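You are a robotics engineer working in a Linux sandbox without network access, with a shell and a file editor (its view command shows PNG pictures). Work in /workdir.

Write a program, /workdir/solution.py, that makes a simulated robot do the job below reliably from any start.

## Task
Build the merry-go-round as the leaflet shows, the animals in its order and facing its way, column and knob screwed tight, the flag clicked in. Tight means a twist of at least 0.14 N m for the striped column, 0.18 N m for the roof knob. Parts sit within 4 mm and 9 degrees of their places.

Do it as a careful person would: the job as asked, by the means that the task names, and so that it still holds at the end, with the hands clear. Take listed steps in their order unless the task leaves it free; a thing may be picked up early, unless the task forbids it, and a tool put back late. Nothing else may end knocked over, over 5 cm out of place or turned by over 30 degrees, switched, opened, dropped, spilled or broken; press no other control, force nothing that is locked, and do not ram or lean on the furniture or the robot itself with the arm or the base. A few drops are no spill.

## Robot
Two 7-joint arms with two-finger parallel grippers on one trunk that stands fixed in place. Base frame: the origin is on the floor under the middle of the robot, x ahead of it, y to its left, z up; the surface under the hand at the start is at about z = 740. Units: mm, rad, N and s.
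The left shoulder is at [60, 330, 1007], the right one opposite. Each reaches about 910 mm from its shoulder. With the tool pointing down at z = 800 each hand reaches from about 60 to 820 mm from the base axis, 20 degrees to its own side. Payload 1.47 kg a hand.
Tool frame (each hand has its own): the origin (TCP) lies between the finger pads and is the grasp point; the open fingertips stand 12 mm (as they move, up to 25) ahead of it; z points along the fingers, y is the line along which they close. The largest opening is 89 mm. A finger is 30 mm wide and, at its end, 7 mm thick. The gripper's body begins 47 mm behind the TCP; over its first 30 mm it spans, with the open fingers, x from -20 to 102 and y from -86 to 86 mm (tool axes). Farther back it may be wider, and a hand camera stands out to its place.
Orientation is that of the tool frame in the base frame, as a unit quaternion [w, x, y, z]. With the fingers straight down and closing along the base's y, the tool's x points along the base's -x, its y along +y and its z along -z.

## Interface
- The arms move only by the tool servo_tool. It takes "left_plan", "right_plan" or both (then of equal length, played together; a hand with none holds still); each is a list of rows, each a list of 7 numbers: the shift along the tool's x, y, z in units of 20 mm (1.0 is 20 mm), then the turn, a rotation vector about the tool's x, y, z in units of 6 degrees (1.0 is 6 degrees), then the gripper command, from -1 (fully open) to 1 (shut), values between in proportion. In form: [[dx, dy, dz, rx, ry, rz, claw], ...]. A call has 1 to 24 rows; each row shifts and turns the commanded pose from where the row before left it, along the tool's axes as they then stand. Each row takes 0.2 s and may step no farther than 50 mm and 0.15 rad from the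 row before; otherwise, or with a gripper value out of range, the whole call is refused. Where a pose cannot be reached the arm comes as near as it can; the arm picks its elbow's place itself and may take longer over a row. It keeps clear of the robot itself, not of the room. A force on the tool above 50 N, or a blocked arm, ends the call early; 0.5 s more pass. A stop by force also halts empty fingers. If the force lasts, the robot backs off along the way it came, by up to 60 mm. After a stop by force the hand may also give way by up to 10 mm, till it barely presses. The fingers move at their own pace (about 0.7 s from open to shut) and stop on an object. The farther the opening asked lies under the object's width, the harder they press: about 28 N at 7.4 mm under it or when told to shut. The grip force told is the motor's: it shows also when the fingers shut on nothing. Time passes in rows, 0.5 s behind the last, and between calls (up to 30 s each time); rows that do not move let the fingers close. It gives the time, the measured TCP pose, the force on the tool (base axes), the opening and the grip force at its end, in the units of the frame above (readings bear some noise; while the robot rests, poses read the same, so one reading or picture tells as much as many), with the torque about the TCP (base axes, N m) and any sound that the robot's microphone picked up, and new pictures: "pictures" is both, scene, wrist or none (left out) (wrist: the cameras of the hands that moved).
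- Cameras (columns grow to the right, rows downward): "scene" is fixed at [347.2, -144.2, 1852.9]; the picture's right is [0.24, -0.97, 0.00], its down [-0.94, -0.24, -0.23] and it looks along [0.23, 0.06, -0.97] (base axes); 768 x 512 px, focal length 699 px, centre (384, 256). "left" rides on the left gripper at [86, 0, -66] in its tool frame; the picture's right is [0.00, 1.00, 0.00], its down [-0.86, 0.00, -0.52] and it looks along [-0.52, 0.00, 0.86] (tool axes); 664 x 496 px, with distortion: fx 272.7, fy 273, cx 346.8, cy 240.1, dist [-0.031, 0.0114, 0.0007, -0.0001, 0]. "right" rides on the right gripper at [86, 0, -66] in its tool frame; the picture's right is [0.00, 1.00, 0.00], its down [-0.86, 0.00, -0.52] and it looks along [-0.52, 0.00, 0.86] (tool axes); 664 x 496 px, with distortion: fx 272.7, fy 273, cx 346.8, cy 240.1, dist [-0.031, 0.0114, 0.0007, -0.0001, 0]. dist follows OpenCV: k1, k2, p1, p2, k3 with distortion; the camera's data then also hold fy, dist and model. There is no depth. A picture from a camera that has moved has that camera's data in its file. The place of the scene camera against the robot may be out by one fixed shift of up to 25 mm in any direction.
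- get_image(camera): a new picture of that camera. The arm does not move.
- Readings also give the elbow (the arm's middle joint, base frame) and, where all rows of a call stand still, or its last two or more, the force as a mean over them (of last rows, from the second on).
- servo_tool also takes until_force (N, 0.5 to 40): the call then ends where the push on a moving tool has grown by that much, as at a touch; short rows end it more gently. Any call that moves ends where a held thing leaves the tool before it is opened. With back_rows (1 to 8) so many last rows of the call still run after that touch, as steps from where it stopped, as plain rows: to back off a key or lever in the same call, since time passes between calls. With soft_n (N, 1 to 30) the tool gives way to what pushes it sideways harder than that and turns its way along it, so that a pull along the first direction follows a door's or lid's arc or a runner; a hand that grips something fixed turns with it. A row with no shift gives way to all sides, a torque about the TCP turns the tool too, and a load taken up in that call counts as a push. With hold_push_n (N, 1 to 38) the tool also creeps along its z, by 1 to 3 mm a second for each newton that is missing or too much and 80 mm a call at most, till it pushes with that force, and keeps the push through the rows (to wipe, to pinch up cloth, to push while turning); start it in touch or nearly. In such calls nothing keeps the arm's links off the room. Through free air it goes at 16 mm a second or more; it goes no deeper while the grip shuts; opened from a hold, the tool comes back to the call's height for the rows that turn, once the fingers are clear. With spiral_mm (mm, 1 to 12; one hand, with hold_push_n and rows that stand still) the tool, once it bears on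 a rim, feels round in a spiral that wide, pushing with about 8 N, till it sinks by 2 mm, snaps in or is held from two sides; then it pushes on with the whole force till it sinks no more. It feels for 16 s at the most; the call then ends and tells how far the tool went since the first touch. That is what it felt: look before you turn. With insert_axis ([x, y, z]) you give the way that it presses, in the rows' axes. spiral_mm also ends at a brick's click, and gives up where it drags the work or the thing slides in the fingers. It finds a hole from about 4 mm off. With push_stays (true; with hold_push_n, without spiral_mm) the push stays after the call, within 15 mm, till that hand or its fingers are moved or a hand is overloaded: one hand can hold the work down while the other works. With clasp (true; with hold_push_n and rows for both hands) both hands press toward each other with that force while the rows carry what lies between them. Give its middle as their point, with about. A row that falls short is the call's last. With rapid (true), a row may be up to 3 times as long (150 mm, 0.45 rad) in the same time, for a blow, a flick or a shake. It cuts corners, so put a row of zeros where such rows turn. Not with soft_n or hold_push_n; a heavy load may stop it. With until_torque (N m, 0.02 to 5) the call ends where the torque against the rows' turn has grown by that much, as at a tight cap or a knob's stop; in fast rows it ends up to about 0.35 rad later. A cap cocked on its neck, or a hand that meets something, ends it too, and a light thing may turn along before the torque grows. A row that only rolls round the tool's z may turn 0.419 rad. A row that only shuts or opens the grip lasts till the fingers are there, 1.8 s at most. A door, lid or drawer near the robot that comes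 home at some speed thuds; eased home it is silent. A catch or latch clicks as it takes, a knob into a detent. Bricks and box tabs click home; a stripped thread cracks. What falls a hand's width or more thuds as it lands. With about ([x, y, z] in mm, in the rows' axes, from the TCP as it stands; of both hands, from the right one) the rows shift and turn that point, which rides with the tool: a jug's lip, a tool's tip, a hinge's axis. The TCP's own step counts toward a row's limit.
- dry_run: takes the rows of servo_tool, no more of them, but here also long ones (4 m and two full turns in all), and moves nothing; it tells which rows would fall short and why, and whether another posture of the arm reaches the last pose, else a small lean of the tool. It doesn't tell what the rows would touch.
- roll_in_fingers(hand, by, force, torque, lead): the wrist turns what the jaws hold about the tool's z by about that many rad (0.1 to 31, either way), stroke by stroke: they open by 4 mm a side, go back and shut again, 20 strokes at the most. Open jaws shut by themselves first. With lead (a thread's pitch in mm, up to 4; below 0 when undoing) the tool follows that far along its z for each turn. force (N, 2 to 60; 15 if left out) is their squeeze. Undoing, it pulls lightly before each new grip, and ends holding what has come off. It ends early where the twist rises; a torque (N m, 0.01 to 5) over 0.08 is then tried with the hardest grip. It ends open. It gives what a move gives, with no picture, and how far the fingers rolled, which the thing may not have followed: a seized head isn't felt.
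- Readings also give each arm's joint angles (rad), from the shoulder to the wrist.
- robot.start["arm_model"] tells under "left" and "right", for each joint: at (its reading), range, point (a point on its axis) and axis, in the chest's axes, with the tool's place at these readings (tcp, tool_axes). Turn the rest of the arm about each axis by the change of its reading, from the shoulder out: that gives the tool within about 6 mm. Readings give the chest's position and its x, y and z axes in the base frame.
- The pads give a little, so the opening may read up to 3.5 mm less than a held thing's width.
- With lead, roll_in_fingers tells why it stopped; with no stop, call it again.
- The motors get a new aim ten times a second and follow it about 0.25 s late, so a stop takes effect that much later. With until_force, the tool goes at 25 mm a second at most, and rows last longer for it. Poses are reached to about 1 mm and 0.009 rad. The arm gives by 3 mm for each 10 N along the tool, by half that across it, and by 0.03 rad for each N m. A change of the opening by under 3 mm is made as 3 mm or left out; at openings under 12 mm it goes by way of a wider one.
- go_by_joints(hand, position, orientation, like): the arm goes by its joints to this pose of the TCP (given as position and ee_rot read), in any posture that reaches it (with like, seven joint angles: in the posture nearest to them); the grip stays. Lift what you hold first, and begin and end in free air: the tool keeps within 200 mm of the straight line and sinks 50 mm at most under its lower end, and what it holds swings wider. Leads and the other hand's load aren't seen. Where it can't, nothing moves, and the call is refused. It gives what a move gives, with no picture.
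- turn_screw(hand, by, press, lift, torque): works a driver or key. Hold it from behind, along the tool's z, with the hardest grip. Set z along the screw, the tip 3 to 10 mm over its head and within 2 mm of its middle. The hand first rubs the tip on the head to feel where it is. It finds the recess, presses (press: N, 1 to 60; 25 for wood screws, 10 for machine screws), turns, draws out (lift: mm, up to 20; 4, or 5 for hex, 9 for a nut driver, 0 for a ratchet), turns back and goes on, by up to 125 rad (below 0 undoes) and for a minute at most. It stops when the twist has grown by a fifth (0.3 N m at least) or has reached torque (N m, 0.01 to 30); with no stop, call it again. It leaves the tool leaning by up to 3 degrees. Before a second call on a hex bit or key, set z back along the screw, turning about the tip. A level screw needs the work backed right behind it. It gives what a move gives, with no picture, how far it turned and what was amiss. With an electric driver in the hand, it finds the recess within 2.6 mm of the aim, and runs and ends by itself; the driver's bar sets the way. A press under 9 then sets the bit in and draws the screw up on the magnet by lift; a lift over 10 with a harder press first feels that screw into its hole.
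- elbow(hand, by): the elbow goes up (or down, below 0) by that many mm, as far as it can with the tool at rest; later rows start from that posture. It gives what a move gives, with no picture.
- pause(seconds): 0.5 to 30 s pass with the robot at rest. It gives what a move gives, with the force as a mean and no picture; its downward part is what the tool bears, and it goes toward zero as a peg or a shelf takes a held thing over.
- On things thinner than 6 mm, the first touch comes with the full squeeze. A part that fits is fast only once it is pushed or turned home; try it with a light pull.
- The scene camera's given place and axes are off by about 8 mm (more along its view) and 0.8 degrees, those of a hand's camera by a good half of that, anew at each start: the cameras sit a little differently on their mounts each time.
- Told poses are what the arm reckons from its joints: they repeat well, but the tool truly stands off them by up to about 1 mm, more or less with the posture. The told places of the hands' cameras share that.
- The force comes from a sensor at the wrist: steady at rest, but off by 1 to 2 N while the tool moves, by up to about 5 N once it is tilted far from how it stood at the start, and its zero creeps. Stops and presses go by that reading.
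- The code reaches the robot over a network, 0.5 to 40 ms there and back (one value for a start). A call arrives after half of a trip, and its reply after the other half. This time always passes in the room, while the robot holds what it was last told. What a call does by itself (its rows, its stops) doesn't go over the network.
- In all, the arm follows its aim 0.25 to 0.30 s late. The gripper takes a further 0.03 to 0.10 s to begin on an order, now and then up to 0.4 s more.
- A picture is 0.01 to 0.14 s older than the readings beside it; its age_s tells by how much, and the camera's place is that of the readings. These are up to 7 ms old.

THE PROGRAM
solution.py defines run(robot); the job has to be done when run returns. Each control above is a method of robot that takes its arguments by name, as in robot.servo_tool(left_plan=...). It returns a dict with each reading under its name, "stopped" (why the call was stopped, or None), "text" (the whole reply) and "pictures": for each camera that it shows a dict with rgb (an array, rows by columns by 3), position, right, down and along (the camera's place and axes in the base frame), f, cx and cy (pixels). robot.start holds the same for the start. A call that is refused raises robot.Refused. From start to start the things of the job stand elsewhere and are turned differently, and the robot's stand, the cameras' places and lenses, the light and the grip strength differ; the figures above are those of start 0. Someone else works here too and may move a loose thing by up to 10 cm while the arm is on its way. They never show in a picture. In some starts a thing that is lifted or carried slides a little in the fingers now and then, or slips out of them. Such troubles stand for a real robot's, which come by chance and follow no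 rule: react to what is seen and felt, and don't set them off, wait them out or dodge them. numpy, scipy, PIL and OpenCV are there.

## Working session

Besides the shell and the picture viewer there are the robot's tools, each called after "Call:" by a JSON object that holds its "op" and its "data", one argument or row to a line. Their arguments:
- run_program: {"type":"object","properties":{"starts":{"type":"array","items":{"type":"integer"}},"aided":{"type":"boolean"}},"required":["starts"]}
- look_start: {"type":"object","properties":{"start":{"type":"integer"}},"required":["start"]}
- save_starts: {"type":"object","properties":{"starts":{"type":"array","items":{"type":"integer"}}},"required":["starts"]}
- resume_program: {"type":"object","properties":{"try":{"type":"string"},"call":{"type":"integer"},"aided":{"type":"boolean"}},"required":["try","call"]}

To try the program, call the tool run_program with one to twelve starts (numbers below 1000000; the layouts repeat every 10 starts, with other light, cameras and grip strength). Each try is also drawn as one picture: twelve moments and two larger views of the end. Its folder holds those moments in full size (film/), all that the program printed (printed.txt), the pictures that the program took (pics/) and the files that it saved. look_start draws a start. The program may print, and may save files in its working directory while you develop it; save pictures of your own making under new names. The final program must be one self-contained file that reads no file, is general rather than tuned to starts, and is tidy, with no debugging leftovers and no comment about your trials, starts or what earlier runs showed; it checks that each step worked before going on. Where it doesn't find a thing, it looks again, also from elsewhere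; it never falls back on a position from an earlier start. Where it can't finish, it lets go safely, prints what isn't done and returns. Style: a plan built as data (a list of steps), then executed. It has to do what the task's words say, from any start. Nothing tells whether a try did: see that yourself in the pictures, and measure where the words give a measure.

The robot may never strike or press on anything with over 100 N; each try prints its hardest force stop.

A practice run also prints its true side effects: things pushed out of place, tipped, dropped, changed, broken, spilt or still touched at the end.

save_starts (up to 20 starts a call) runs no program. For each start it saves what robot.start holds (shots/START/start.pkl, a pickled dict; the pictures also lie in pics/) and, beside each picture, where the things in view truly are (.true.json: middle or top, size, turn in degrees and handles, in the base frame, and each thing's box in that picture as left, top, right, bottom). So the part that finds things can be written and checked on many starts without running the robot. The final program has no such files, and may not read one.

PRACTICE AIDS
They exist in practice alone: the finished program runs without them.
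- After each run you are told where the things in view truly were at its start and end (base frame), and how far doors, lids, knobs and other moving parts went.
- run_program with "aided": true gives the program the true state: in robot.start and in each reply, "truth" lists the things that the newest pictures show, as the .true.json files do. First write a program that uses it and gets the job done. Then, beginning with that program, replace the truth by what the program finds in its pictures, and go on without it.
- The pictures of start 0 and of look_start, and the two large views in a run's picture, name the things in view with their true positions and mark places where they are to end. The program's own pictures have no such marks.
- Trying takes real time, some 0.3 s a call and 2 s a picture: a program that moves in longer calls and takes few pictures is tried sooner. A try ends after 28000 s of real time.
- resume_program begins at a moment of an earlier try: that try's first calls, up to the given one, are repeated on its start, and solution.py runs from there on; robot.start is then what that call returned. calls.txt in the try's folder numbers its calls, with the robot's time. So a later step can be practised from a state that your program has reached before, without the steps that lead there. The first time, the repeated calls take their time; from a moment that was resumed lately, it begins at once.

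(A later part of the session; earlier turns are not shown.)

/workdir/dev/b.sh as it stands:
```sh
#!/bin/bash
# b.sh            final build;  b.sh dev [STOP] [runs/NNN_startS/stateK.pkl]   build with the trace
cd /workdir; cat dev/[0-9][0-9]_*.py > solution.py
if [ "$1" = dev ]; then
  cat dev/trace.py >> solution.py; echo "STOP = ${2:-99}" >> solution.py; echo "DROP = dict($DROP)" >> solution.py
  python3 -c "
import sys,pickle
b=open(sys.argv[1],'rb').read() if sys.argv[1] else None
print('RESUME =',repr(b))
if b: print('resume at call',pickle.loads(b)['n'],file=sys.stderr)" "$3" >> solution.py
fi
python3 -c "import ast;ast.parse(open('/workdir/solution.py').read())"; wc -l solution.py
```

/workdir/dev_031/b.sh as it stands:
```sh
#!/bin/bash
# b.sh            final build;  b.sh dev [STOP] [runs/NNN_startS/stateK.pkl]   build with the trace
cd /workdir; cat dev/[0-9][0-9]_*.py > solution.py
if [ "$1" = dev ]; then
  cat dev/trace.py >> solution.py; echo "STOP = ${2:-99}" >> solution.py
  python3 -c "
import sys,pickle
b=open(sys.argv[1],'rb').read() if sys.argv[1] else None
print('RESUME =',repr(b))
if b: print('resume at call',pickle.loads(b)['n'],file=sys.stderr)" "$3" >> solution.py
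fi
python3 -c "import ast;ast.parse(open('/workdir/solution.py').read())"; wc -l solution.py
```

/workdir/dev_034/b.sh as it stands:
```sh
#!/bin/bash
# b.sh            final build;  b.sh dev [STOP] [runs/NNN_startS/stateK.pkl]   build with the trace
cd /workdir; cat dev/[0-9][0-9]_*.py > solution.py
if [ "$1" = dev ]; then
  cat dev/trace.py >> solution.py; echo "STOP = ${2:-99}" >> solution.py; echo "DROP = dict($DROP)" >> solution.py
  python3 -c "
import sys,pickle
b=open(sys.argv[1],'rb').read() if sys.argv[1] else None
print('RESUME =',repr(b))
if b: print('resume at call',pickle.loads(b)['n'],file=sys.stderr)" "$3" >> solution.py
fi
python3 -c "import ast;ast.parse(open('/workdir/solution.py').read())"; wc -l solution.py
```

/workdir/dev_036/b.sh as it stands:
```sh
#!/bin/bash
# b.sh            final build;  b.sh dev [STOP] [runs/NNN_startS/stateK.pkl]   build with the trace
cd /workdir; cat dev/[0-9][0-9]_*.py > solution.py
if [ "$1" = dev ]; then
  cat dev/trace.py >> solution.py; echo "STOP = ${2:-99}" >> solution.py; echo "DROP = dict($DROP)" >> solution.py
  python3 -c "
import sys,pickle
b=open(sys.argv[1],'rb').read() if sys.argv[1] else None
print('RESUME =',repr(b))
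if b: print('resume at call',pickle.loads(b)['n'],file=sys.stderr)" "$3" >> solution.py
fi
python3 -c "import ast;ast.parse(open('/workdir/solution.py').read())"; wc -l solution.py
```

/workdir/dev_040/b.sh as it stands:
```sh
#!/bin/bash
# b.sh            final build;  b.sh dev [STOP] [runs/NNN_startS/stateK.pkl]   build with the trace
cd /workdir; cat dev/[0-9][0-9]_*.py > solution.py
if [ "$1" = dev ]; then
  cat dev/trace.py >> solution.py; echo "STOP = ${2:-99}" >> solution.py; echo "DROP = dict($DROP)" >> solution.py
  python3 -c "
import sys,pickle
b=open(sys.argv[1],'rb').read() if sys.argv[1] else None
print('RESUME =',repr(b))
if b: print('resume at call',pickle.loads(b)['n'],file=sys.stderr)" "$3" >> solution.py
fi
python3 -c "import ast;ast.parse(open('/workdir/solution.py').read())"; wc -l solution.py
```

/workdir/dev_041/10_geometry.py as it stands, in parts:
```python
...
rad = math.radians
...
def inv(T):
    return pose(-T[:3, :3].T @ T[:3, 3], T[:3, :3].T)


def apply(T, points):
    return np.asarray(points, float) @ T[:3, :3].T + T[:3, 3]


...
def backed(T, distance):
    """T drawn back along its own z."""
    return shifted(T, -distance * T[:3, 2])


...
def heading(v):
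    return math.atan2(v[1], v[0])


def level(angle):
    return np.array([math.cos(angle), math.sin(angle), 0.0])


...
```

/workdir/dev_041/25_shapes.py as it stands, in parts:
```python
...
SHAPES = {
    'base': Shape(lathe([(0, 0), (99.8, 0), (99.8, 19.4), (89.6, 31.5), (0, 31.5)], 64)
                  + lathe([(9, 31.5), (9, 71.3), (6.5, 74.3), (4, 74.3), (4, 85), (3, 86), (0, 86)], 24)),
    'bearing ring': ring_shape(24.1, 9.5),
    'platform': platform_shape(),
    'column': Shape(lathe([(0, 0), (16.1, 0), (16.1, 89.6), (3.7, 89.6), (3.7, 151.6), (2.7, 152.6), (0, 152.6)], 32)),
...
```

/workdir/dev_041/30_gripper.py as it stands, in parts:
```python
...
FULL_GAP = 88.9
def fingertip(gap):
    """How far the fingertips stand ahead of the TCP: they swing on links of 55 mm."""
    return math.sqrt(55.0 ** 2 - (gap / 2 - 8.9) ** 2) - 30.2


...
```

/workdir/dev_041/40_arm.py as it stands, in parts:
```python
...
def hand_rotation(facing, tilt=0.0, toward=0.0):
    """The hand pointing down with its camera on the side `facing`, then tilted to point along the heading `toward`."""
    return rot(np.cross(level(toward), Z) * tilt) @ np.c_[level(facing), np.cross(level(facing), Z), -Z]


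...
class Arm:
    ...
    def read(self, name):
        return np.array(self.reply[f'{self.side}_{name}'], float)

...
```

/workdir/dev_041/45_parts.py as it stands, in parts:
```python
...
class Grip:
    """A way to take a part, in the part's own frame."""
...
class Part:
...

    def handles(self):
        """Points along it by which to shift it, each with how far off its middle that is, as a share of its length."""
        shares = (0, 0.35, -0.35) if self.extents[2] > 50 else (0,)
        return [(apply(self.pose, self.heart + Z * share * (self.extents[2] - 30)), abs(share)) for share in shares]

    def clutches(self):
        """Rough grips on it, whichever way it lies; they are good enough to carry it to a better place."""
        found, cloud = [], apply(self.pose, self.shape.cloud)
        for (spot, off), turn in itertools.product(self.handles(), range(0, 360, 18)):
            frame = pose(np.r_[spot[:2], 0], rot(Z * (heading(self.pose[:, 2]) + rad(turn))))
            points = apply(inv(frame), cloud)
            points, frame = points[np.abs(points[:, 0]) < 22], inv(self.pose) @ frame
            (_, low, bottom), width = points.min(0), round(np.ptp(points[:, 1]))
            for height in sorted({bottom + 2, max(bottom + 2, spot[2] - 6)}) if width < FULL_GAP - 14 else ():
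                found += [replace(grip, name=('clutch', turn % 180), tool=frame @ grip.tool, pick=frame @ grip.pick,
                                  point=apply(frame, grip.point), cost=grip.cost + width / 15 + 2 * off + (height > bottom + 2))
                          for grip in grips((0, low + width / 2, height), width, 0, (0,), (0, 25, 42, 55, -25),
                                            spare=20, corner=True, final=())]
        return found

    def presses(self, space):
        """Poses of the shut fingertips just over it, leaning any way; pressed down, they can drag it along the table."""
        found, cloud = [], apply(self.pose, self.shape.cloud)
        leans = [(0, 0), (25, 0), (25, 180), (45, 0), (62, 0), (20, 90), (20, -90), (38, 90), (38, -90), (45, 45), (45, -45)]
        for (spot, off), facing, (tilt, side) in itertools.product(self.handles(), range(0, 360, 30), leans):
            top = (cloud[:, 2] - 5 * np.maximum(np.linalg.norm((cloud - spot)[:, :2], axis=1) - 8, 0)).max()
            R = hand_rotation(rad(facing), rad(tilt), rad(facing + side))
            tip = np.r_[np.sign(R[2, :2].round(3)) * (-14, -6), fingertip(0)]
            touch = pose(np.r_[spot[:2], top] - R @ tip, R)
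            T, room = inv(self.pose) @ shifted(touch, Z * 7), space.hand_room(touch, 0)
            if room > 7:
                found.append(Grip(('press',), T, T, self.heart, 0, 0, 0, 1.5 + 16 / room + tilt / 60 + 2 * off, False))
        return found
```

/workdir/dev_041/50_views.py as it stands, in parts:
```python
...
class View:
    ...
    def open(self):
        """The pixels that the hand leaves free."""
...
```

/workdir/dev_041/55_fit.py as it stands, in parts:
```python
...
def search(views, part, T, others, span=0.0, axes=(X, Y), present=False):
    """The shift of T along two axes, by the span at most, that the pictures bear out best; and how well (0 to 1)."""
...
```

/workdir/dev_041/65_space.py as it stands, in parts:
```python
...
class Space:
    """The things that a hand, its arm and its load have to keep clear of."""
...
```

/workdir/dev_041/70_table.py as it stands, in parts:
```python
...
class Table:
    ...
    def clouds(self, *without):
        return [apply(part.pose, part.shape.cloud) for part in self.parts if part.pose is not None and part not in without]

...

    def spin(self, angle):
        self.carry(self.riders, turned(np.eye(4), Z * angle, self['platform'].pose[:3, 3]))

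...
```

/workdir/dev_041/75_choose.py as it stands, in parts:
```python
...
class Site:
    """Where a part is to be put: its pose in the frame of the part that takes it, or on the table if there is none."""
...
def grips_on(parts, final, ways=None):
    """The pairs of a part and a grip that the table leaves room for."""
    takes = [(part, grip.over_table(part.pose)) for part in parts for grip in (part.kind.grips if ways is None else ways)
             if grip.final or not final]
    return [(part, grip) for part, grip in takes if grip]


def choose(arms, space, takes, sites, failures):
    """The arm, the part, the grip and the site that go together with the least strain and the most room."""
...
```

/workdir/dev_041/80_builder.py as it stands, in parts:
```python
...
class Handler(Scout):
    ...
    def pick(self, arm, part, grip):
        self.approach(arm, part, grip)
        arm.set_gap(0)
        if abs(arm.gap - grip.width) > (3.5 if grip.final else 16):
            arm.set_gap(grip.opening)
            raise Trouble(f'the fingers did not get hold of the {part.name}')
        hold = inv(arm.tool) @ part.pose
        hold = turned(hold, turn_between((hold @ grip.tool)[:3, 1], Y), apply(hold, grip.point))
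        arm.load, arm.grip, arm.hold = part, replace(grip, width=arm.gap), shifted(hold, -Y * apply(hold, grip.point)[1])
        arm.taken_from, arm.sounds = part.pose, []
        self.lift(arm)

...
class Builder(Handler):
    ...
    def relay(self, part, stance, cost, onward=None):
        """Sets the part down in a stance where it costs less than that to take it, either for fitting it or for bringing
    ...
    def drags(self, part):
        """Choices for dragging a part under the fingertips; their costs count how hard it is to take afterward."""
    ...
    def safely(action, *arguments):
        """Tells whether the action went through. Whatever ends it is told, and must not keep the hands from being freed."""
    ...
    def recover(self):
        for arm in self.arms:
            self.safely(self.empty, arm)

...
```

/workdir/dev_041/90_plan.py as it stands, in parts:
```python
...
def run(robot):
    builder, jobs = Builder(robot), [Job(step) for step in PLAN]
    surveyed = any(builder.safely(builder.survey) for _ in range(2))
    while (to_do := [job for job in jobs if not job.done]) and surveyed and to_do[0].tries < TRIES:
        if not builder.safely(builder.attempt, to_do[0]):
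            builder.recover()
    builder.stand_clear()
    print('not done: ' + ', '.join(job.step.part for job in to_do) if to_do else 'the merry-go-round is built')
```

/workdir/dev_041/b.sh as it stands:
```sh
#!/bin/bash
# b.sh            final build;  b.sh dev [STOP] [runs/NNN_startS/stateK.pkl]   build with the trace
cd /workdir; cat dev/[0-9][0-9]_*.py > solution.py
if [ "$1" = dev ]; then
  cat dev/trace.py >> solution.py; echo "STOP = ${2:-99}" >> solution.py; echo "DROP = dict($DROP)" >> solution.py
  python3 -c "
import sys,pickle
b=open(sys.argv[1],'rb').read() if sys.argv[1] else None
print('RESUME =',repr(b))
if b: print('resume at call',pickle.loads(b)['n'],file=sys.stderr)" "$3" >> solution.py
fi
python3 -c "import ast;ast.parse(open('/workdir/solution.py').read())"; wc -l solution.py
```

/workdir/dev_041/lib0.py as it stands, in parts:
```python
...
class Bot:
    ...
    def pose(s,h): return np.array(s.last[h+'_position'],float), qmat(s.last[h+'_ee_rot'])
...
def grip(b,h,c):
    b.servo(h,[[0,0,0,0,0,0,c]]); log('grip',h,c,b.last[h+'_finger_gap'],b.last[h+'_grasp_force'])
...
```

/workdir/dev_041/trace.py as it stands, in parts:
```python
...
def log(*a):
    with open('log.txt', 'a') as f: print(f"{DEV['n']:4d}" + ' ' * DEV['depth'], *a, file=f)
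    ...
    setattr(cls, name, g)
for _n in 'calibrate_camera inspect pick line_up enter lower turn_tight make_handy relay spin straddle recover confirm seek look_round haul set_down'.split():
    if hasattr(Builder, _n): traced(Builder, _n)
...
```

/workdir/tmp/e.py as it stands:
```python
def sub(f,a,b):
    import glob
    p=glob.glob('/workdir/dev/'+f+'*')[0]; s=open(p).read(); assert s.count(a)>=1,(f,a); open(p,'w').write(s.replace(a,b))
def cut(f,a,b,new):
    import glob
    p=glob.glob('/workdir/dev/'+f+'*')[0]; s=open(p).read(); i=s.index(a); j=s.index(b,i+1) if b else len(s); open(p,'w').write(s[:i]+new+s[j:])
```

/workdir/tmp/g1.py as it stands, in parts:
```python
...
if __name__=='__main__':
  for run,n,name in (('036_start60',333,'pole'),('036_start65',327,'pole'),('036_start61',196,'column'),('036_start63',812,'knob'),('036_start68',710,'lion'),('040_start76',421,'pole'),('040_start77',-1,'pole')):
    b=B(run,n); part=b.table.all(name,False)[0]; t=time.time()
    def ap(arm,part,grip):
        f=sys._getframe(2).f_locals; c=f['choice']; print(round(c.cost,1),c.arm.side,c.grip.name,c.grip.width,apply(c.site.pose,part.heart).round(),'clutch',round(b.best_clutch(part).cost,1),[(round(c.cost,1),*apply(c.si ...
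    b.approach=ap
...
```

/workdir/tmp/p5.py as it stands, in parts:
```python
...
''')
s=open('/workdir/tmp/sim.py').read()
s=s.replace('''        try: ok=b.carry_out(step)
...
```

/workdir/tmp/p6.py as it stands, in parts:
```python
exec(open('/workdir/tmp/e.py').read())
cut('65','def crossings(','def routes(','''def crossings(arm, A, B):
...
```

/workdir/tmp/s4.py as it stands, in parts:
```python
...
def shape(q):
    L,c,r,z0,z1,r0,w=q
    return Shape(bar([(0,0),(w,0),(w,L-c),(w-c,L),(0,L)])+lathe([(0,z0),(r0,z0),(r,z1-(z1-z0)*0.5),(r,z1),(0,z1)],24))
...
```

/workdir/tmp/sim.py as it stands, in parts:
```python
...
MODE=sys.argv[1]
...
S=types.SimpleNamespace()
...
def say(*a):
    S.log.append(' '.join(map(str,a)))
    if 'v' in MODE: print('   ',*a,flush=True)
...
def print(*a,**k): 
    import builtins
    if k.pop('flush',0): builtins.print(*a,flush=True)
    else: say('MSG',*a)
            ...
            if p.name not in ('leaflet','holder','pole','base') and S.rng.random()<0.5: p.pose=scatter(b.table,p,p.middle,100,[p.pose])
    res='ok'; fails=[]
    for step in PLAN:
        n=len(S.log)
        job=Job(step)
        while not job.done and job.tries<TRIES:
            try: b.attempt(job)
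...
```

View /workdir/tmp/a.png

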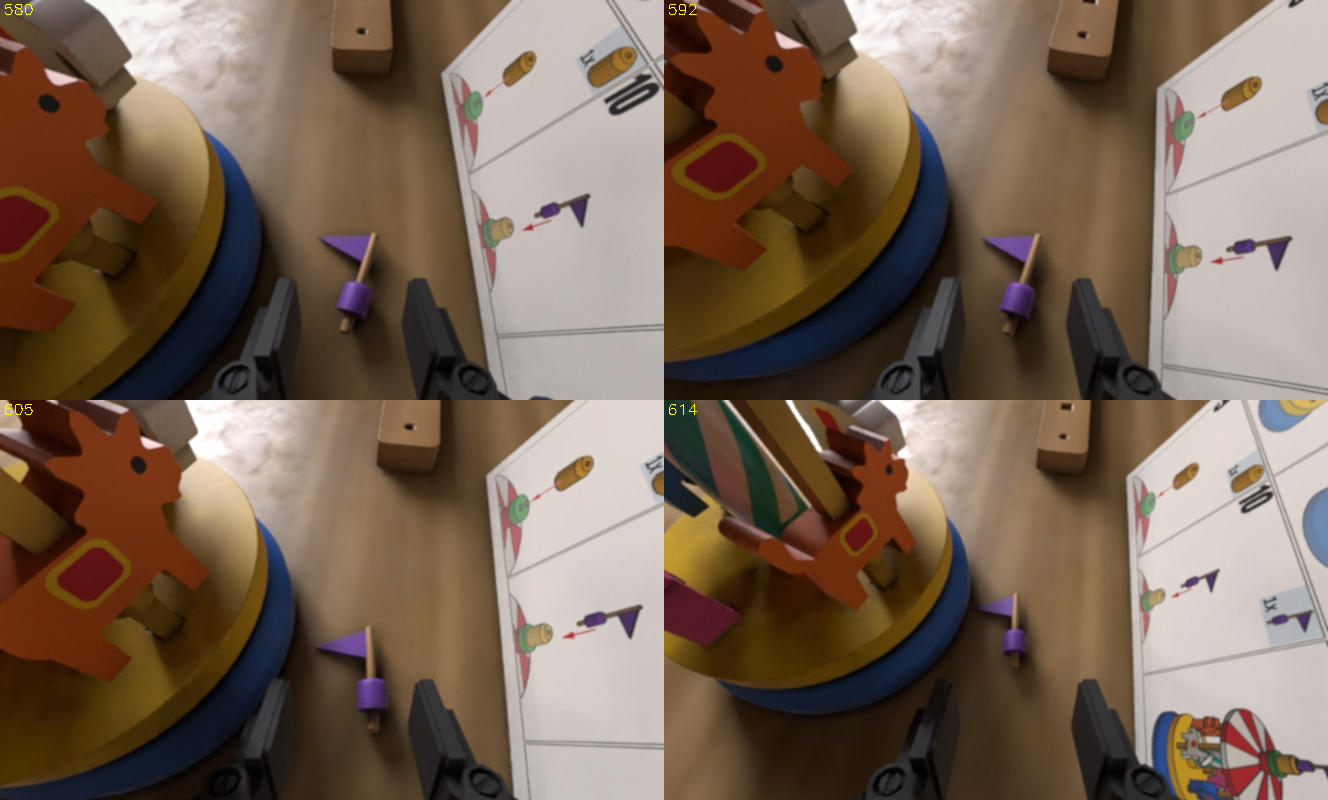

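```bash
cd /workdir && export OMP_NUM_THREADS=1; cat > tmp/ed.py <<'E'
exec(open('/workdir/tmp/e.py').read())
cut('45','    def handles(self):','    def presses(self','''    def handles(self):
        """The direction in which it is longest, and points along that by which to shift it, each with its cost."""
        cloud = apply(self.pose, self.shape.cloud)
        along = np.linalg.svd(cloud - cloud.mean(0), full_matrices=False)[2][0]
        return along, [(cloud.mean(0) + along * share * self.extents[2], 2 * abs(share)) for share in (0, 0.27, -0.27)]

    def clutches(self):
        """Rough grips on it, whichever way it lies; they are good enough to carry it to a better place."""
        found, cloud, (along, handles) = [], apply(self.pose, self.shape.cloud), self.handles()
        for (spot, cost), turn, tilt in itertools.product(handles, range(0, 360, 18), (0, 25, 42, 55, -25)):
            facing = heading(along) + rad(turn)
            R = hand_rotation(facing, rad(tilt), facing)
            bottom = cloud[np.abs((cloud - spot) @ level(facing)) < 22, 2].min() + 2
            for height in sorted({bottom, max(bottom, spot[2] - 6)}):
                tips = pose(np.r_[spot[:2], height + 15.5 * abs(R[2, 0])] + 8 * np.sign(tilt) * level(facing), R)
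                x, y, z = apply(inv(tips), cloud).T
                sure, swept = y[(np.abs(x) < 12) & (z < -2)], y[(np.abs(x) < 19) & (z < 3)]
                if len(sure) > 10 and np.ptp(sure) > 8:
                    middle, width = (sure.min() + sure.max()) / 2, round(np.ptp(sure))
                    opening, tips = 2 * np.abs(swept - middle).max() + 13, inv(self.pose) @ tips @ pose(Y * middle)
                    tool, slack = backed(tips, fingertip(width)), opening - 13 - width
                    found.append(Grip(('clutch', turn % 180), tool, tool, tips[:3, 3], width, opening, 3,
                                      cost + (tilt / 35) ** 2 + width / 15 + slack / 8 + (height > bottom), False))
        return [grip for grip in found if grip.opening < FULL_GAP]

''')
sub('45','for (spot, off), facing, (tilt, side) in itertools.product(self.handles(), range(0, 360, 30), leans):','for (spot, cost), facing, (tilt, side) in itertools.product(self.handles()[1], range(0, 360, 30), leans):')
sub('45','1.5 + 16 / room + tilt / 60 + 2 * off','cost + 1.5 + 16 / room + tilt / 60')
sub('80','''        if abs(arm.gap - grip.width) > (3.5 if grip.final else 16):
''','''        if abs(arm.gap - grip.width) > 3.5 if grip.final else not 6 < arm.gap < grip.opening - 5:
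''')
sub('80','''    def spin(self, angle):
        """Turns the platform by''','''    def clear_site(self):
        """Moves those of the last parts away that no hand could get at once the toy has grown."""
        table = self.table
        hull = np.vstack([table['base'].pose[:3, 3] + Z * height + SHAPES['roof'].cloud for height in range(45, 166, 20)])
        for part in (table[name] for name in ('crown ring', 'knob', 'flag')):
            if part.pose is not None and choose(self.arms, Space([hull, *table.clouds()]), grips_on([part], False),
                                                [Site(None, part.pose)], []).cost > 8:
                self.relay(part, part.pose, math.inf)

    def spin(self, angle):
        """Turns the platform by''')
sub('90','''    while (to_do''','''    if surveyed and not builder.safely(builder.clear_site):
        builder.recover()
    while (to_do''')
s=open('/workdir/tmp/sim.py').read().replace("    res='ok'; fails=[]\n","    res='ok'; fails=[]\n    try: b.clear_site()\n    except Trouble as e: print(e); b.recover()\n    say('cleared')\n"); open('/workdir/tmp/sim.py','w').write(s)
sub('trace','haul set_down','haul set_down drag clear_site')
E
python3 tmp/ed.py && dev/b.sh; python3 - <<'E'
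s=open('/workdir/tmp/g1.py').read()
s=s.replace("(round(c.cost,1),*","(round(float(c.cost),1),*").replace("('040_start77',-1,'pole')","('040_start77',-1,'pole'),('040_start78',FL,'flag')").replace("itertools.islice(b.drags(part),5)","itertools.islice(b.drags(part),2)")
import re
n=[int(l.split()[0]) for l in open('/workdir/runs/040_start78/log.txt') if re.search(r'relocate v\d+ flag',l)][0]
open('/workdir/tmp/g1.py','w').write(s.replace('FL',str(n)))
E
(python3 tmp/g1.py > tmp/o1.txt 2>&1 & python3 tmp/sim.py v 8 > tmp/o2.txt 2>&1; wait); cat tmp/o1.txt; grep -B4 cleared tmp/o2.txt; tail -4 tmp/o2.txt
```

```text
2292 solution.py
036_start60 [681.  56. 749.] 4.1 left ('press',) 0 [664.  92. 749.] clutch inf [(4.5, 664.0, 92.0), (5.0, 670.0, 95.0)] 18.1 s
036_start65 [544.  70. 748.] 4.4 right ('press',) 0 [404.  71. 748.] clutch 9.0 [(6.5, 392.0, 121.0), (5.9, 386.0, 97.0)] 20.6 s
036_start61 [ 816. -230.  756.] Traceback (most recent call last):
  File "/workdir/tmp/g1.py", line 18, in <module>
    try: print(b.haul(part))
               ~~~~~~^^^^^^
  File "/workdir/dev/80_builder.py", line 484, in haul
    choice = min([self.best_clutch(part), *itertools.islice(self.drags(part), 5)], key=lambda choice: choice.cost)
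                  ~~~~~~~~~~~~~~~~^^^^^^
  File "/workdir/dev/80_builder.py", line 459, in best_clutch
    return self.best(grips_on([part], False, part.clutches()), spots[::2])
                                             ~~~~~~~~~~~~~^^
  File "/workdir/dev/45_parts.py", line 189, in clutches
    tool, slack = backed(tips, fingertip(width)), opening - 13 - width
                               ~~~~~~~~~^^^^^^^
  File "/workdir/dev/30_gripper.py", line 8, in fingertip
    return math.sqrt(55.0 ** 2 - (gap / 2 - 8.9) ** 2) - 30.2
           ~~~~~~~~~^^^^^^^^^^^^^^^^^^^^^^^^^^^^^^^^^^
ValueError: math domain error
    pick flag r (16, 282, 102, 0, 0)
    relay True [ 380. -200.] up[-0.2  1.  -0. ] z73 x163
    cleared
    pick knob r (29, 0, 0, 0, 0)
    arrange flag 3.1
    pick flag r (16, 282, 90, 0, 0)
8 ok {'relay True': 1} worst 4.2 rows 2315 70s
```

```bash
cd /workdir && export OMP_NUM_THREADS=1; python3 - <<'E'
exec(open('/workdir/tmp/e.py').read())
sub('45','np.ptp(sure) > 8:','8 < np.ptp(sure) < FULL_GAP:')
s=open('/workdir/tmp/sim.py').read().replace("    say('cleared')\n","    say('cleared')\n    if 'c' in MODE: print(seed,S.log,flush=True); continue\n"); open('/workdir/tmp/sim.py','w').write(s)
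E
dev/b.sh; (python3 tmp/g1.py > tmp/o1.txt 2>&1 & python3 tmp/sim.py c 0 1 2 3 4 5 6 7 8 9 > tmp/o2.txt 2>&1; wait); cat tmp/o1.txt tmp/o2.txt
```

```text
2292 solution.py
036_start60 [681.  56. 749.] 4.1 left ('press',) 0 [664.  92. 749.] clutch inf [(4.5, 664.0, 92.0), (5.0, 670.0, 95.0)] 17.3 s
036_start65 [544.  70. 748.] 4.4 right ('press',) 0 [404.  71. 748.] clutch 9.0 [(6.5, 392.0, 121.0), (5.9, 386.0, 97.0)] 20.8 s
036_start61 [ 816. -230.  756.] 5.1 right ('press',) 0 [ 738. -167.  756.] clutch 11.8 [(8.6, 836.0, -307.0), (10.7, 848.0, -303.0)] 7.9 s
036_start63 [ 714. -144.  753.] 3.1 right ('clutch', 126) 29 [ 380. -220.  752.] clutch 3.5 [(4.4, 552.0, -261.0), (4.4, 573.0, -285.0)] 20.0 s
036_start68 [800. 340. 763.] 7.1 left ('clutch', 162) 51 [380. 100. 764.] clutch 7.2 [(8.0, 865.0, 293.0), (8.3, 872.0, 303.0)] 8.1 s
040_start76 [702.  92. 748.] 4.2 left ('press',) 0 [675. -45. 748.] clutch inf [(5.9, 663.0, 22.0), (6.4, 668.0, -2.0)] 14.6 s
040_start77 [759. -78. 748.] 6.9 right ('press',) 0 [750. -39. 748.] clutch 7.0 [(7.1, 750.0, -39.0), (7.1, 756.0, -38.0)] 7.9 s
040_start78 [730. -61. 745.] 3.7 right ('clutch', 0) 17 [ 380. -220.  745.] clutch 3.8 [(4.5, 614.0, -224.0), (4.4, 641.0, -240.0)] 12.0 s
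0 ['cleared']
1 ['cleared']
2 ['cleared']
3 ['cleared']
4 ['cleared']
5 ['cleared']
6 ['cleared']
7 ['cleared']
8 ['pick flag r (16, 282, 102, 0, 0)', 'relay True [ 380. -200.] up[-0.2  1.  -0. ] z73 x163', 'cleared']
9 ['cleared']
```

```bash
cd /workdir && DROP='L0="pole,pony,knob",L1="bearing ring,pole,flag",L2="platform,elephant,crown ring",L3="column,rabbit,knob",L4="pole,lion,roof",L5="pole,elephant,flag",L6="pole,rabbit,knob",L7="column,pony,roof",L8="pole,lion,crown ring",L9="platform,pole,roof"' dev/b.sh dev && rm -rf dev_042 && cp -r dev dev_042
```

```text
2430 solution.py
```

Call:
{"op": "run_program", "data": {
  "starts": [90,91,92,93,94,95,96,97,98,99],
  "aided": true
}}

```text
start 90: the program ran to its end; ended at 1702 s after 780 calls; force stops 0; side effects: none; picture: runs/042_start90/film.png
truly, at the start (base frame, mm): merry-go-round base middle [553.0, -40.0, 783.0], turned -96.0 degrees; bearing ring middle [435.0, -475.0, 744.0], turned 82.0 degrees; round platform middle [399.0, 209.0, 756.0], turned -96.0 degrees; square pole middle [723.0, 213.0, 805.0], turned -89.0 degrees; wooden pony middle [611.0, 254.0, 773.0], turned -140.0 degrees; square pole middle [723.0, 158.0, 805.0], turned -89.0 degrees; wooden elephant middle [816.0, 430.0, 770.0], turned -61.0 degrees; square pole middle [724.0, 103.0, 805.0], turned -89.0 degrees; wooden rabbit middle [768.0, 279.0, 774.0], turned 164.0 degrees; square pole middle [724.0, 48.0, 805.0], turned -89.0 degrees; wooden lion middle [438.0, 352.0, 768.0], turned -11.0 degrees; striped roof middle [441.0, -286.0, 763.0], turned 84.0 degrees; crown ring middle [626.0, -467.0, 744.0], turned 79.0 degrees; striped column middle [681.0, -269.0, 756.0], turned 53.0 degrees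; roof knob middle [753.0, -132.0, 753.0], turned -80.0 degrees; peg flag middle [625.0, 109.0, 745.0], turned -18.0 degrees
truly, at the end (base frame, mm): merry-go-round base middle [553.0, -40.0, 783.0], turned -98.0 degrees; round platform middle [553.0, -40.0, 796.0], turned 169.0 degrees; square pole middle [540.0, -105.0, 840.0], turned 79.0 degrees; wooden pony middle [618.0, -53.0, 842.0], turned 79.0 degrees; wooden rabbit middle [488.0, -27.0, 843.0], turned -101.0 degrees; wooden lion middle [541.0, -105.0, 837.0], turned -10.0 degrees; striped roof middle [553.0, -40.0, 928.0], turned 84.0 degrees; crown ring middle [553.0, -40.0, 955.0], turned 101.0 degrees; striped column middle [553.0, -40.0, 891.0], turned -140.0 degrees; roof knob middle [553.0, -40.0, 972.0], turned -22.0 degrees; peg flag middle [558.0, -28.0, 1004.0], turned 65.0 degrees
Dropped: the pole slipped out of the fingers
Dropped: the knob slipped out of the fingers
the merry-go-round is built

start 91: the program ran to its end; ended at 1864 s after 917 calls; force stops 0; side effects: none; picture: runs/042_start91/film.png
truly, at the start (base frame, mm): merry-go-round base middle [612.0, -51.0, 783.0], turned -90.0 degrees; bearing ring middle [731.0, -269.0, 744.0], turned -15.0 degrees; round platform middle [522.0, 197.0, 756.0], turned -34.0 degrees; square pole middle [762.0, 308.0, 805.0], turned -92.0 degrees; wooden pony middle [584.0, 383.0, 773.0], turned -177.0 degrees; square pole middle [760.0, 253.0, 805.0], turned -92.0 degrees; wooden elephant middle [461.0, 434.0, 770.0], turned -97.0 degrees; square pole middle [758.0, 198.0, 805.0], turned -92.0 degrees; wooden rabbit middle [689.0, 448.0, 774.0], turned 65.0 degrees; square pole middle [756.0, 143.0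, 805.0], turned -92.0 degrees; wooden lion middle [471.0, 517.0, 768.0], turned 12.0 degrees; striped roof middle [575.0, -270.0, 763.0], turned -90.0 degrees; crown ring middle [493.0, -465.0, 744.0], turned -113.0 degrees; striped column middle [829.0, -334.0, 756.0], turned -112.0 degrees; roof knob middle [345.0, -158.0, 753.0], turned -177.0 degrees; peg flag middle [446.0, -97.0, 745.0], turned -78.0 degrees
truly, at the end (base frame, mm): merry-go-round base middle [611.0, -52.0, 783.0], turned -92.0 degrees; round platform middle [611.0, -51.0, 796.0], turned -63.0 degrees; square pole middle [552.0, -82.0, 840.0], turned -153.0 degrees; wooden elephant middle [577.0, 6.0, 839.0], turned -153.0 degrees; wooden rabbit middle [552.0, -81.0, 843.0], turned -63.0 degrees; square pole middle [641.0, -110.0, 840.0], turned -63.0 degrees; wooden lion middle [642.0, -110.0, 837.0], turned 27.0 degrees; striped roof middle [611.0, -52.0, 928.0], turned -90.0 degrees; crown ring middle [611.0, -52.0, 955.0], turned -51.0 degrees; striped column middle [611.0, -52.0, 891.0], turned -142.0 degrees; roof knob middle [611.0, -52.0, 972.0], turned 167.0 degrees; peg flag middle [621.0, -44.0, 1004.0], turned 36.0 degrees
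Dropped: the bearing ring slipped out of the fingers
Dropped: the pole slipped out of the fingers
Dropped: the rabbit slipped out of the fingers
Dropped: the flag slipped out of the fingers
the merry-go-round is built

start 92: the program ran to its end; ended at 1628 s after 806 calls; force stops 0; side effects: none; picture: runs/042_start92/film.png
truly, at the start (base frame, mm): merry-go-round base middle [590.0, -30.0, 783.0], turned -90.0 degrees; bearing ring middle [397.0, -479.0, 744.0], turned -77.0 degrees; round platform middle [441.0, 199.0, 756.0], turned 76.0 degrees; square pole middle [737.0, 344.0, 805.0], turned -86.0 degrees; wooden pony middle [339.0, 419.0, 773.0], turned 170.0 degrees; square pole middle [741.0, 290.0, 805.0], turned -86.0 degrees; wooden elephant middle [455.0, 372.0, 770.0], turned -151.0 degrees; square pole middle [745.0, 235.0, 805.0], turned -86.0 degrees; wooden rabbit middle [624.0, 416.0, 774.0], turned -179.0 degrees; square pole middle [748.0, 180.0, 805.0], turned -86.0 degrees; wooden lion middle [642.0, 118.0, 768.0], turned -161.0 degrees; striped roof middle [455.0, -274.0, 763.0], turned -113.0 degrees; crown ring middle [496.0, -504.0, 744.0], turned -100.0 degrees; striped column middle [720.0, -510.0, 756.0], turned 16.0 degrees; roof knob middle [758.0, -280.0, 753.0], turned 30.0 degrees; peg flag middle [610.0, -253.0, 745.0], turned -82.0 degrees
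truly, at the end (base frame, mm): merry-go-round base middle [590.0, -30.0, 783.0], turned -95.0 degrees; round platform middle [590.0, -30.0, 796.0], turned 31.0 degrees; square pole middle [533.0, -64.0, 840.0], turned 121.0 degrees; wooden pony middle [533.0, -64.0, 842.0], turned -59.0 degrees; square pole middle [646.0, 5.0, 840.0], turned -149.0 degrees; wooden elephant middle [627.0, -84.0, 839.0], turned 31.0 degrees; square pole middle [555.0, 27.0, 840.0], turned 31.0 degrees; wooden rabbit middle [647.0, 4.0, 843.0], turned 121.0 degrees; square pole middle [624.0, -86.0, 840.0], turned -149.0 degrees; wooden lion middle [554.0, 26.0, 837.0], turned -149.0 degrees; striped roof middle [590.0, -30.0, 928.0], turned -95.0 degrees; crown ring middle [590.0, -30.0, 955.0], turned -117.0 degrees; striped column middle [590.0, -30.0, 891.0], turned 117.0 degrees; roof knob middle [590.0, -30.0, 971.0], turned 52.0 degrees; peg flag middle [582.0, -19.0, 1004.0], turned 124.0 degrees
Dropped: the platform slipped out of the fingers
Dropped: the elephant slipped out of the fingers
Dropped: the crown ring slipped out of the fingers
the merry-go-round is built

start 93: the program ran to its end; ended at 2373 s after 1121 calls; force stops 0; side effects: merry knob is still touched; picture: runs/042_start93/film.png
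truly, at the start (base frame, mm): merry-go-round base middle [588.0, -67.0, 783.0], turned -87.0 degrees; bearing ring middle [631.0, -487.0, 744.0], turned 123.0 degrees; round platform middle [558.0, 169.0, 756.0], turned 88.0 degrees; square pole middle [735.0, 260.0, 805.0], turned -90.0 degrees; wooden pony middle [368.0, 246.0, 773.0], turned -116.0 degrees; square pole middle [735.0, 205.0, 805.0], turned -90.0 degrees; wooden elephant middle [333.0, 335.0, 770.0], turned -3.0 degrees; square pole middle [735.0, 150.0, 805.0], turned -90.0 degrees; wooden rabbit middle [797.0, 339.0, 774.0], turned -94.0 degrees; square pole middle [735.0, 95.0, 805.0], turned -90.0 degrees; wooden lion middle [603.0, 361.0, 768.0], turned -39.0 degrees; striped roof middle [596.0, -323.0, 763.0], turned -87.0 degrees; crown ring middle [589.0, -580.0, 744.0], turned 97.0 degrees; striped column middle [442.0, -221.0, 756.0], turned -83.0 degrees; roof knob middle [759.0, -222.0, 753.0], turned 41.0 degrees; peg flag middle [433.0, -76.0, 745.0], turned -55.0 degrees
truly, at the end (base frame, mm): merry-go-round base middle [587.0, -67.0, 783.0], turned -89.0 degrees; round platform middle [587.0, -67.0, 796.0], turned 68.0 degrees; square pole middle [611.0, -6.0, 840.0], turned -112.0 degrees; wooden pony middle [562.0, -128.0, 842.0], turned -22.0 degrees; square pole middle [562.0, -129.0, 840.0], turned 158.0 degrees; wooden elephant middle [649.0, -89.0, 839.0], turned 68.0 degrees; square pole middle [525.0, -42.0, 840.0], turned 68.0 degrees; wooden rabbit middle [612.0, -6.0, 843.0], turned 158.0 degrees; square pole middle [648.0, -92.0, 840.0], turned -22.0 degrees; wooden lion middle [525.0, -43.0, 837.0], turned -112.0 degrees; striped roof middle [587.0, -67.0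, 928.0], turned -66.0 degrees; crown ring middle [586.0, -67.0, 955.0], turned 130.0 degrees; striped column middle [587.0, -67.0, 891.0], turned -141.0 degrees; roof knob middle [588.0, -64.0, 984.0], turned 77.0 degrees; peg flag middle [395.0, -31.0, 745.0], turned 140.0 degrees; pole holder middle [734.0, 150.0, 751.0], turned -90.0 degrees
Dropped: the column slipped out of the fingers
Dropped: the rabbit slipped out of the fingers
Dropped: the knob slipped out of the fingers
time cap

start 94: the program ran to its end; ended at 2239 s after 1100 calls; force stops 0; side effects: none; picture: runs/042_start94/film.png
truly, at the start (base frame, mm): merry-go-round base middle [554.0, -33.0, 783.0], turned -85.0 degrees; bearing ring middle [523.0, -451.0, 744.0], turned 54.0 degrees; round platform middle [579.0, 196.0, 756.0], turned 2.0 degrees; square pole middle [741.0, 353.0, 805.0], turned -95.0 degrees; wooden pony middle [474.0, 394.0, 773.0], turned -57.0 degrees; square pole middle [736.0, 299.0, 805.0], turned -95.0 degrees; wooden elephant middle [403.0, 268.0, 770.0], turned 116.0 degrees; square pole middle [732.0, 244.0, 805.0], turned -95.0 degrees; wooden rabbit middle [380.0, 416.0, 774.0], turned -67.0 degrees; square pole middle [727.0, 189.0, 805.0], turned -95.0 degrees; wooden lion middle [623.0, 472.0, 768.0], turned -136.0 degrees; striped roof middle [516.0, -269.0, 763.0], turned -85.0 degrees; crown ring middle [644.0, -510.0, 744.0], turned -20.0 degrees; striped column middle [695.0, -129.0, 756.0], turned -89.0 degrees; roof knob middle [712.0, -341.0, 753.0], turned -92.0 degrees; peg flag middle [742.0, -212.0, 745.0], turned 108.0 degrees
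truly, at the end (base frame, mm): merry-go-round base middle [553.0, -32.0, 783.0], turned -87.0 degrees; round platform middle [553.0, -32.0, 796.0], turned 65.0 degrees; square pole middle [581.0, 28.0, 840.0], turned 65.0 degrees; wooden pony middle [525.0, -91.0, 842.0], turned -25.0 degrees; square pole middle [493.0, -3.0, 840.0], turned 155.0 degrees; wooden elephant middle [614.0, -56.0, 839.0], turned 64.0 degrees; square pole middle [525.0, -91.0, 840.0], turned -25.0 degrees; wooden rabbit middle [581.0, 28.0, 843.0], turned 154.0 degrees; square pole middle [613.0, -60.0, 840.0], turned 155.0 degrees; wooden lion middle [493.0, -5.0, 837.0], turned -115.0 degrees; striped roof middle [368.0, -231.0, 763.0], turned 64.0 degrees; crown ring middle [644.0, -510.0, 744.0], turned -20.0 degrees; striped column middle [553.0, -32.0, 891.0], turned -158.0 degrees; roof knob middle [712.0, -341.0, 753.0], turned -92.0 degrees; peg flag middle [742.0, -212.0, 745.0], turned 108.0 degrees
Dropped: the pole slipped out of the fingers
Dropped: the lion slipped out of the fingers
Dropped: the roof slipped out of the fingers
Trouble: the roof cannot be picked up
time cap

start 95: the program ran to its end; ended at 1369 s after 675 calls; force stops 0; side effects: none; picture: runs/042_start95/film.png
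truly, at the start (base frame, mm): merry-go-round base middle [590.0, -30.0, 783.0], turned -90.0 degrees; bearing ring middle [354.0, -335.0, 744.0], turned -97.0 degrees; round platform middle [570.0, 187.0, 756.0], turned -3.0 degrees; square pole middle [752.0, 299.0, 805.0], turned -92.0 degrees; wooden pony middle [378.0, 306.0, 773.0], turned -96.0 degrees; square pole middle [750.0, 244.0, 805.0], turned -92.0 degrees; wooden elephant middle [572.0, 476.0, 770.0], turned 58.0 degrees; square pole middle [749.0, 189.0, 805.0], turned -92.0 degrees; wooden rabbit middle [580.0, 374.0, 774.0], turned 179.0 degrees; square pole middle [747.0, 134.0, 805.0], turned -92.0 degrees; wooden lion middle [717.0, 412.0, 768.0], turned 101.0 degrees; striped roof middle [599.0, -286.0, 763.0], turned -100.0 degrees; crown ring middle [429.0, -85.0, 744.0], turned 70.0 degrees; striped column middle [411.0, -396.0, 756.0], turned 120.0 degrees; roof knob middle [728.0, -430.0, 753.0], turned 78.0 degrees; peg flag middle [771.0, -238.0, 745.0], turned 157.0 degrees
truly, at the end (base frame, mm): merry-go-round base middle [590.0, -30.0, 783.0], turned -90.0 degrees; round platform middle [589.0, -30.0, 796.0], turned 68.0 degrees; square pole middle [386.0, -2.0, 748.0], turned -92.0 degrees; wooden pony middle [378.0, 306.0, 773.0], turned -96.0 degrees; square pole middle [650.0, -55.0, 840.0], turned 158.0 degrees; wooden elephant middle [572.0, 476.0, 770.0], turned 58.0 degrees; square pole middle [564.0, -92.0, 840.0], turned 158.0 degrees; wooden rabbit middle [580.0, 374.0, 774.0], turned 179.0 degrees; square pole middle [528.0, -5.0, 840.0], turned -22.0 degrees; wooden lion middle [717.0, 412.0, 768.0], turned 101.0 degrees; striped roof middle [599.0, -286.0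, 763.0], turned -100.0 degrees; crown ring middle [429.0, -85.0, 744.0], turned 70.0 degrees; striped column middle [590.0, -30.0, 891.0], turned 179.0 degrees; roof knob middle [728.0, -430.0, 753.0], turned 78.0 degrees; peg flag middle [771.0, -238.0, 745.0], turned 157.0 degrees
Dropped: the pole slipped out of the fingers
Dropped: the pole slipped out of the fingers
Trouble: the right hand has no free way
Trouble: the fingers did not get hold of the pole
Trouble: the fingers did not get hold of the pole
Trouble: the fingers did not get hold of the pole
Trouble: the fingers did not get hold of the pole
Trouble: the fingers did not get hold of the pole
Trouble: the fingers did not get hold of the pole
not done: pole, pony, elephant, rabbit, lion, roof, crown ring, knob, flag

start 96: the program ran to its end; ended at 2138 s after 967 calls; force stops 0; side effects: none; picture: runs/042_start96/film.png
truly, at the start (base frame, mm): merry-go-round base middle [517.0, -13.0, 783.0], turned 0.0 degrees; bearing ring middle [800.0, -312.0, 744.0], turned -166.0 degrees; round platform middle [419.0, 234.0, 756.0], turned 68.0 degrees; square pole middle [736.0, 231.0, 805.0], turned -87.0 degrees; wooden pony middle [480.0, 455.0, 773.0], turned 100.0 degrees; square pole middle [740.0, 176.0, 805.0], turned -87.0 degrees; wooden elephant middle [560.0, 418.0, 770.0], turned -122.0 degrees; square pole middle [743.0, 121.0, 805.0], turned -87.0 degrees; wooden rabbit middle [665.0, 144.0, 774.0], turned 108.0 degrees; square pole middle [746.0, 66.0, 805.0], turned -87.0 degrees; wooden lion middle [716.0, 326.0, 768.0], turned -29.0 degrees; striped roof middle [550.0, -263.0, 763.0], turned -110.0 degrees; crown ring middle [380.0, -336.0, 744.0], turned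 64.0 degrees; striped column middle [827.0, -462.0, 756.0], turned 10.0 degrees; roof knob middle [713.0, -238.0, 753.0], turned 169.0 degrees; peg flag middle [744.0, -133.0, 745.0], turned -40.0 degrees
truly, at the end (base frame, mm): merry-go-round base middle [512.0, -13.0, 783.0], turned -1.0 degrees; round platform middle [512.0, -13.0, 796.0], turned 172.0 degrees; square pole middle [521.0, 52.0, 840.0], turned 172.0 degrees; wooden pony middle [503.0, -78.0, 842.0], turned -8.0 degrees; square pole middle [446.0, -4.0, 840.0], turned -8.0 degrees; wooden elephant middle [578.0, -18.0, 839.0], turned 81.0 degrees; square pole middle [577.0, -22.0, 840.0], turned 172.0 degrees; wooden rabbit middle [521.0, 53.0, 843.0], turned 172.0 degrees; square pole middle [503.0, -78.0, 840.0], turned -8.0 degrees; wooden lion middle [446.0, -5.0, 837.0], turned -98.0 degrees; striped roof middle [511.0, -13.0, 928.0], turned -92.0 degrees; crown ring middle [511.0, -13.0, 955.0], turned 45.0 degrees; striped column middle [512.0, -13.0, 891.0], turned -113.0 degrees; roof knob middle [512.0, -13.0, 972.0], turned 128.0 degrees; peg flag middle [505.0, -2.0, 1004.0], turned 119.0 degrees
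Dropped: the pole slipped out of the fingers
Dropped: the rabbit slipped out of the fingers
Trouble: the right hand has no free way
Dropped: the knob slipped out of the fingers
the merry-go-round is built

start 97: the program ran to its end; ended at 1743 s after 953 calls; force stops 0; side effects: merry column was dropped, not set down; merry roof was dropped, not set down; picture: runs/042_start97/film.png
truly, at the start (base frame, mm): merry-go-round base middle [623.0, -166.0, 783.0], turned -98.0 degrees; bearing ring middle [714.0, -581.0, 744.0], turned 17.0 degrees; round platform middle [482.0, 76.0, 756.0], turned 171.0 degrees; square pole middle [746.0, 219.0, 805.0], turned -98.0 degrees; wooden pony middle [824.0, 214.0, 773.0], turned 69.0 degrees; square pole middle [738.0, 164.0, 805.0], turned -98.0 degrees; wooden elephant middle [637.0, 323.0, 770.0], turned -20.0 degrees; square pole middle [731.0, 110.0, 805.0], turned -98.0 degrees; wooden rabbit middle [486.0, 386.0, 774.0], turned -135.0 degrees; square pole middle [723.0, 55.0, 805.0], turned -98.0 degrees; wooden lion middle [405.0, 242.0, 768.0], turned -119.0 degrees; striped roof middle [424.0, -479.0, 763.0], turned 169.0 degrees; crown ring middle [830.0, -412.0, 744.0], turned -84.0 degrees; striped column middle [638.0, -449.0, 756.0], turned -94.0 degrees; roof knob middle [401.0, -231.0, 753.0], turned 14.0 degrees; peg flag middle [673.0, 160.0, 745.0], turned 123.0 degrees
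truly, at the end (base frame, mm): merry-go-round base middle [620.0, -95.0, 783.0], turned -123.0 degrees; round platform middle [620.0, -95.0, 797.0], turned -115.0 degrees; square pole middle [680.0, -123.0, 840.0], turned -25.0 degrees; wooden pony middle [649.0, -35.0, 843.0], turned 154.0 degrees; square pole middle [560.0, -67.0, 840.0], turned -25.0 degrees; wooden elephant middle [559.0, -71.0, 839.0], turned -115.0 degrees; square pole middle [648.0, -35.0, 841.0], turned 65.0 degrees; wooden rabbit middle [591.0, -155.0, 842.0], turned -27.0 degrees; square pole middle [592.0, -155.0, 840.0], turned -25.0 degrees; wooden lion middle [680.0, -123.0, 838.0], turned 64.0 degrees; striped roof middle [510.0, -244.0, 791.0], turned -92.0 degrees; crown ring middle [830.0, -412.0, 744.0], turned -84.0 degrees; striped column middle [620.0, -95.0, 891.0], turned 175.0 degrees; roof knob middle [401.0, -231.0, 753.0], turned 14.0 degrees; peg flag middle [673.0, 160.0, 745.0], turned 123.0 degrees
Dropped: the column slipped out of the fingers
Dropped: the pony slipped out of the fingers
Dropped: the roof slipped out of the fingers
Trouble: the toy is not where it was
Trouble: the toy is not where it was
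Trouble: the toy is not where it was
Trouble: the toy is not where it was
Trouble: the toy is not where it was
Trouble: the toy is not where it was
not done: roof, crown ring, knob, flag

start 98: the program ran to its end; ended at 1827 s after 868 calls; force stops 0; side effects: none; picture: runs/042_start98/film.png
truly, at the start (base frame, mm): merry-go-round base middle [580.0, -52.0, 783.0], turned 93.0 degrees; bearing ring middle [755.0, -482.0, 744.0], turned 51.0 degrees; round platform middle [599.0, 216.0, 756.0], turned -83.0 degrees; square pole middle [753.0, 359.0, 805.0], turned -92.0 degrees; wooden pony middle [517.0, 407.0, 773.0], turned 148.0 degrees; square pole middle [751.0, 304.0, 805.0], turned -92.0 degrees; wooden elephant middle [359.0, 178.0, 770.0], turned 129.0 degrees; square pole middle [749.0, 249.0, 805.0], turned -92.0 degrees; wooden rabbit middle [604.0, 418.0, 774.0], turned -123.0 degrees; square pole middle [747.0, 194.0, 805.0], turned -92.0 degrees; wooden lion middle [774.0, 472.0, 768.0], turned 111.0 degrees; striped roof middle [555.0, -290.0, 763.0], turned -91.0 degrees; crown ring middle [573.0, -452.0, 744.0], turned 40.0 degrees; striped column middle [394.0, -428.0, 756.0], turned 4.0 degrees; roof knob middle [747.0, -206.0, 753.0], turned -67.0 degrees; peg flag middle [728.0, -66.0, 745.0], turned 162.0 degrees
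truly, at the end (base frame, mm): merry-go-round base middle [580.0, -52.0, 783.0], turned 93.0 degrees; round platform middle [580.0, -52.0, 796.0], turned 165.0 degrees; square pole middle [644.0, -69.0, 840.0], turned -15.0 degrees; wooden pony middle [597.0, 12.0, 842.0], turned 165.0 degrees; square pole middle [516.0, -36.0, 840.0], turned -105.0 degrees; wooden elephant middle [515.0, -40.0, 839.0], turned -105.0 degrees; square pole middle [563.0, -116.0, 840.0], turned -16.0 degrees; wooden rabbit middle [563.0, -116.0, 843.0], turned -16.0 degrees; square pole middle [597.0, 11.0, 840.0], turned -15.0 degrees; wooden lion middle [645.0, -68.0, 837.0], turned 75.0 degrees; striped roof middle [580.0, -52.0, 928.0], turned -91.0 degrees; crown ring middle [580.0, -53.0, 955.0], turned 41.0 degrees; striped column middle [580.0, -52.0, 891.0], turned -180.0 degrees; roof knob middle [580.0, -52.0, 971.0], turned -94.0 degrees; peg flag middle [592.0, -47.0, 1004.0], turned 24.0 degrees
Dropped: the pole slipped out of the fingers
Dropped: the pole slipped out of the fingers
Dropped: the lion slipped out of the fingers
Dropped: the crown ring slipped out of the fingers
the merry-go-round is built

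start 99: the program ran to its end; ended at 2664 s after 1758 calls; force stops 0; side effects: none; picture: runs/042_start99/film.png
truly, at the start (base frame, mm): merry-go-round base middle [530.0, 76.0, 783.0], turned -71.0 degrees; bearing ring middle [748.0, -104.0, 744.0], turned 43.0 degrees; round platform middle [448.0, 370.0, 756.0], turned -98.0 degrees; square pole middle [765.0, 415.0, 805.0], turned -91.0 degrees; wooden pony middle [816.0, 547.0, 773.0], turned -159.0 degrees; square pole middle [764.0, 360.0, 805.0], turned -91.0 degrees; wooden elephant middle [667.0, 456.0, 770.0], turned 7.0 degrees; square pole middle [763.0, 305.0, 805.0], turned -91.0 degrees; wooden rabbit middle [514.0, 581.0, 774.0], turned 19.0 degrees; square pole middle [762.0, 250.0, 805.0], turned -91.0 degrees; wooden lion middle [398.0, 548.0, 768.0], turned 61.0 degrees; striped roof middle [539.0, -305.0, 763.0], turned -78.0 degrees; crown ring middle [742.0, -423.0, 744.0], turned -91.0 degrees; striped column middle [730.0, 70.0, 756.0], turned -110.0 degrees; roof knob middle [531.0, -114.0, 753.0], turned -163.0 degrees; peg flag middle [650.0, 321.0, 745.0], turned 158.0 degrees
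truly, at the end (base frame, mm): merry-go-round base middle [530.0, 77.0, 783.0], turned -76.0 degrees; round platform middle [530.0, 77.0, 796.0], turned -171.0 degrees; square pole middle [519.0, 142.0, 840.0], turned -81.0 degrees; wooden pony middle [519.0, 142.0, 842.0], turned -171.0 degrees; square pole middle [452.0, -62.0, 759.0], turned -161.0 degrees; wooden elephant middle [465.0, 62.0, 839.0], turned -82.0 degrees; square pole middle [595.0, 87.0, 840.0], turned 9.0 degrees; wooden rabbit middle [457.0, -76.0, 755.0], turned -160.0 degrees; square pole middle [465.0, 66.0, 840.0], turned -81.0 degrees; wooden lion middle [594.0, 88.0, 837.0], turned 99.0 degrees; striped roof middle [501.0, -170.0, 763.0], turned 165.0 degrees; crown ring middle [742.0, -423.0, 744.0], turned -91.0 degrees; striped column middle [530.0, 77.0, 891.0], turned -123.0 degrees; roof knob middle [430.0, -10.0, 753.0], turned 110.0 degrees; peg flag middle [650.0, 321.0, 745.0], turned 158.0 degrees
Dropped: the platform slipped out of the fingers
Dropped: the pole slipped out of the fingers
Dropped: the pole slipped out of the fingers
Trouble: the left arm cannot do that: it found no way there; nothing moved
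Trouble: the left arm cannot do that: it found no way there; nothing moved
Trouble: the left arm cannot do that: it found no way there; nothing moved
Dropped: the rabbit slipped out of the fingers
Dropped: the roof slipped out of the fingers
Trouble: the roof cannot be picked up
time cap
```

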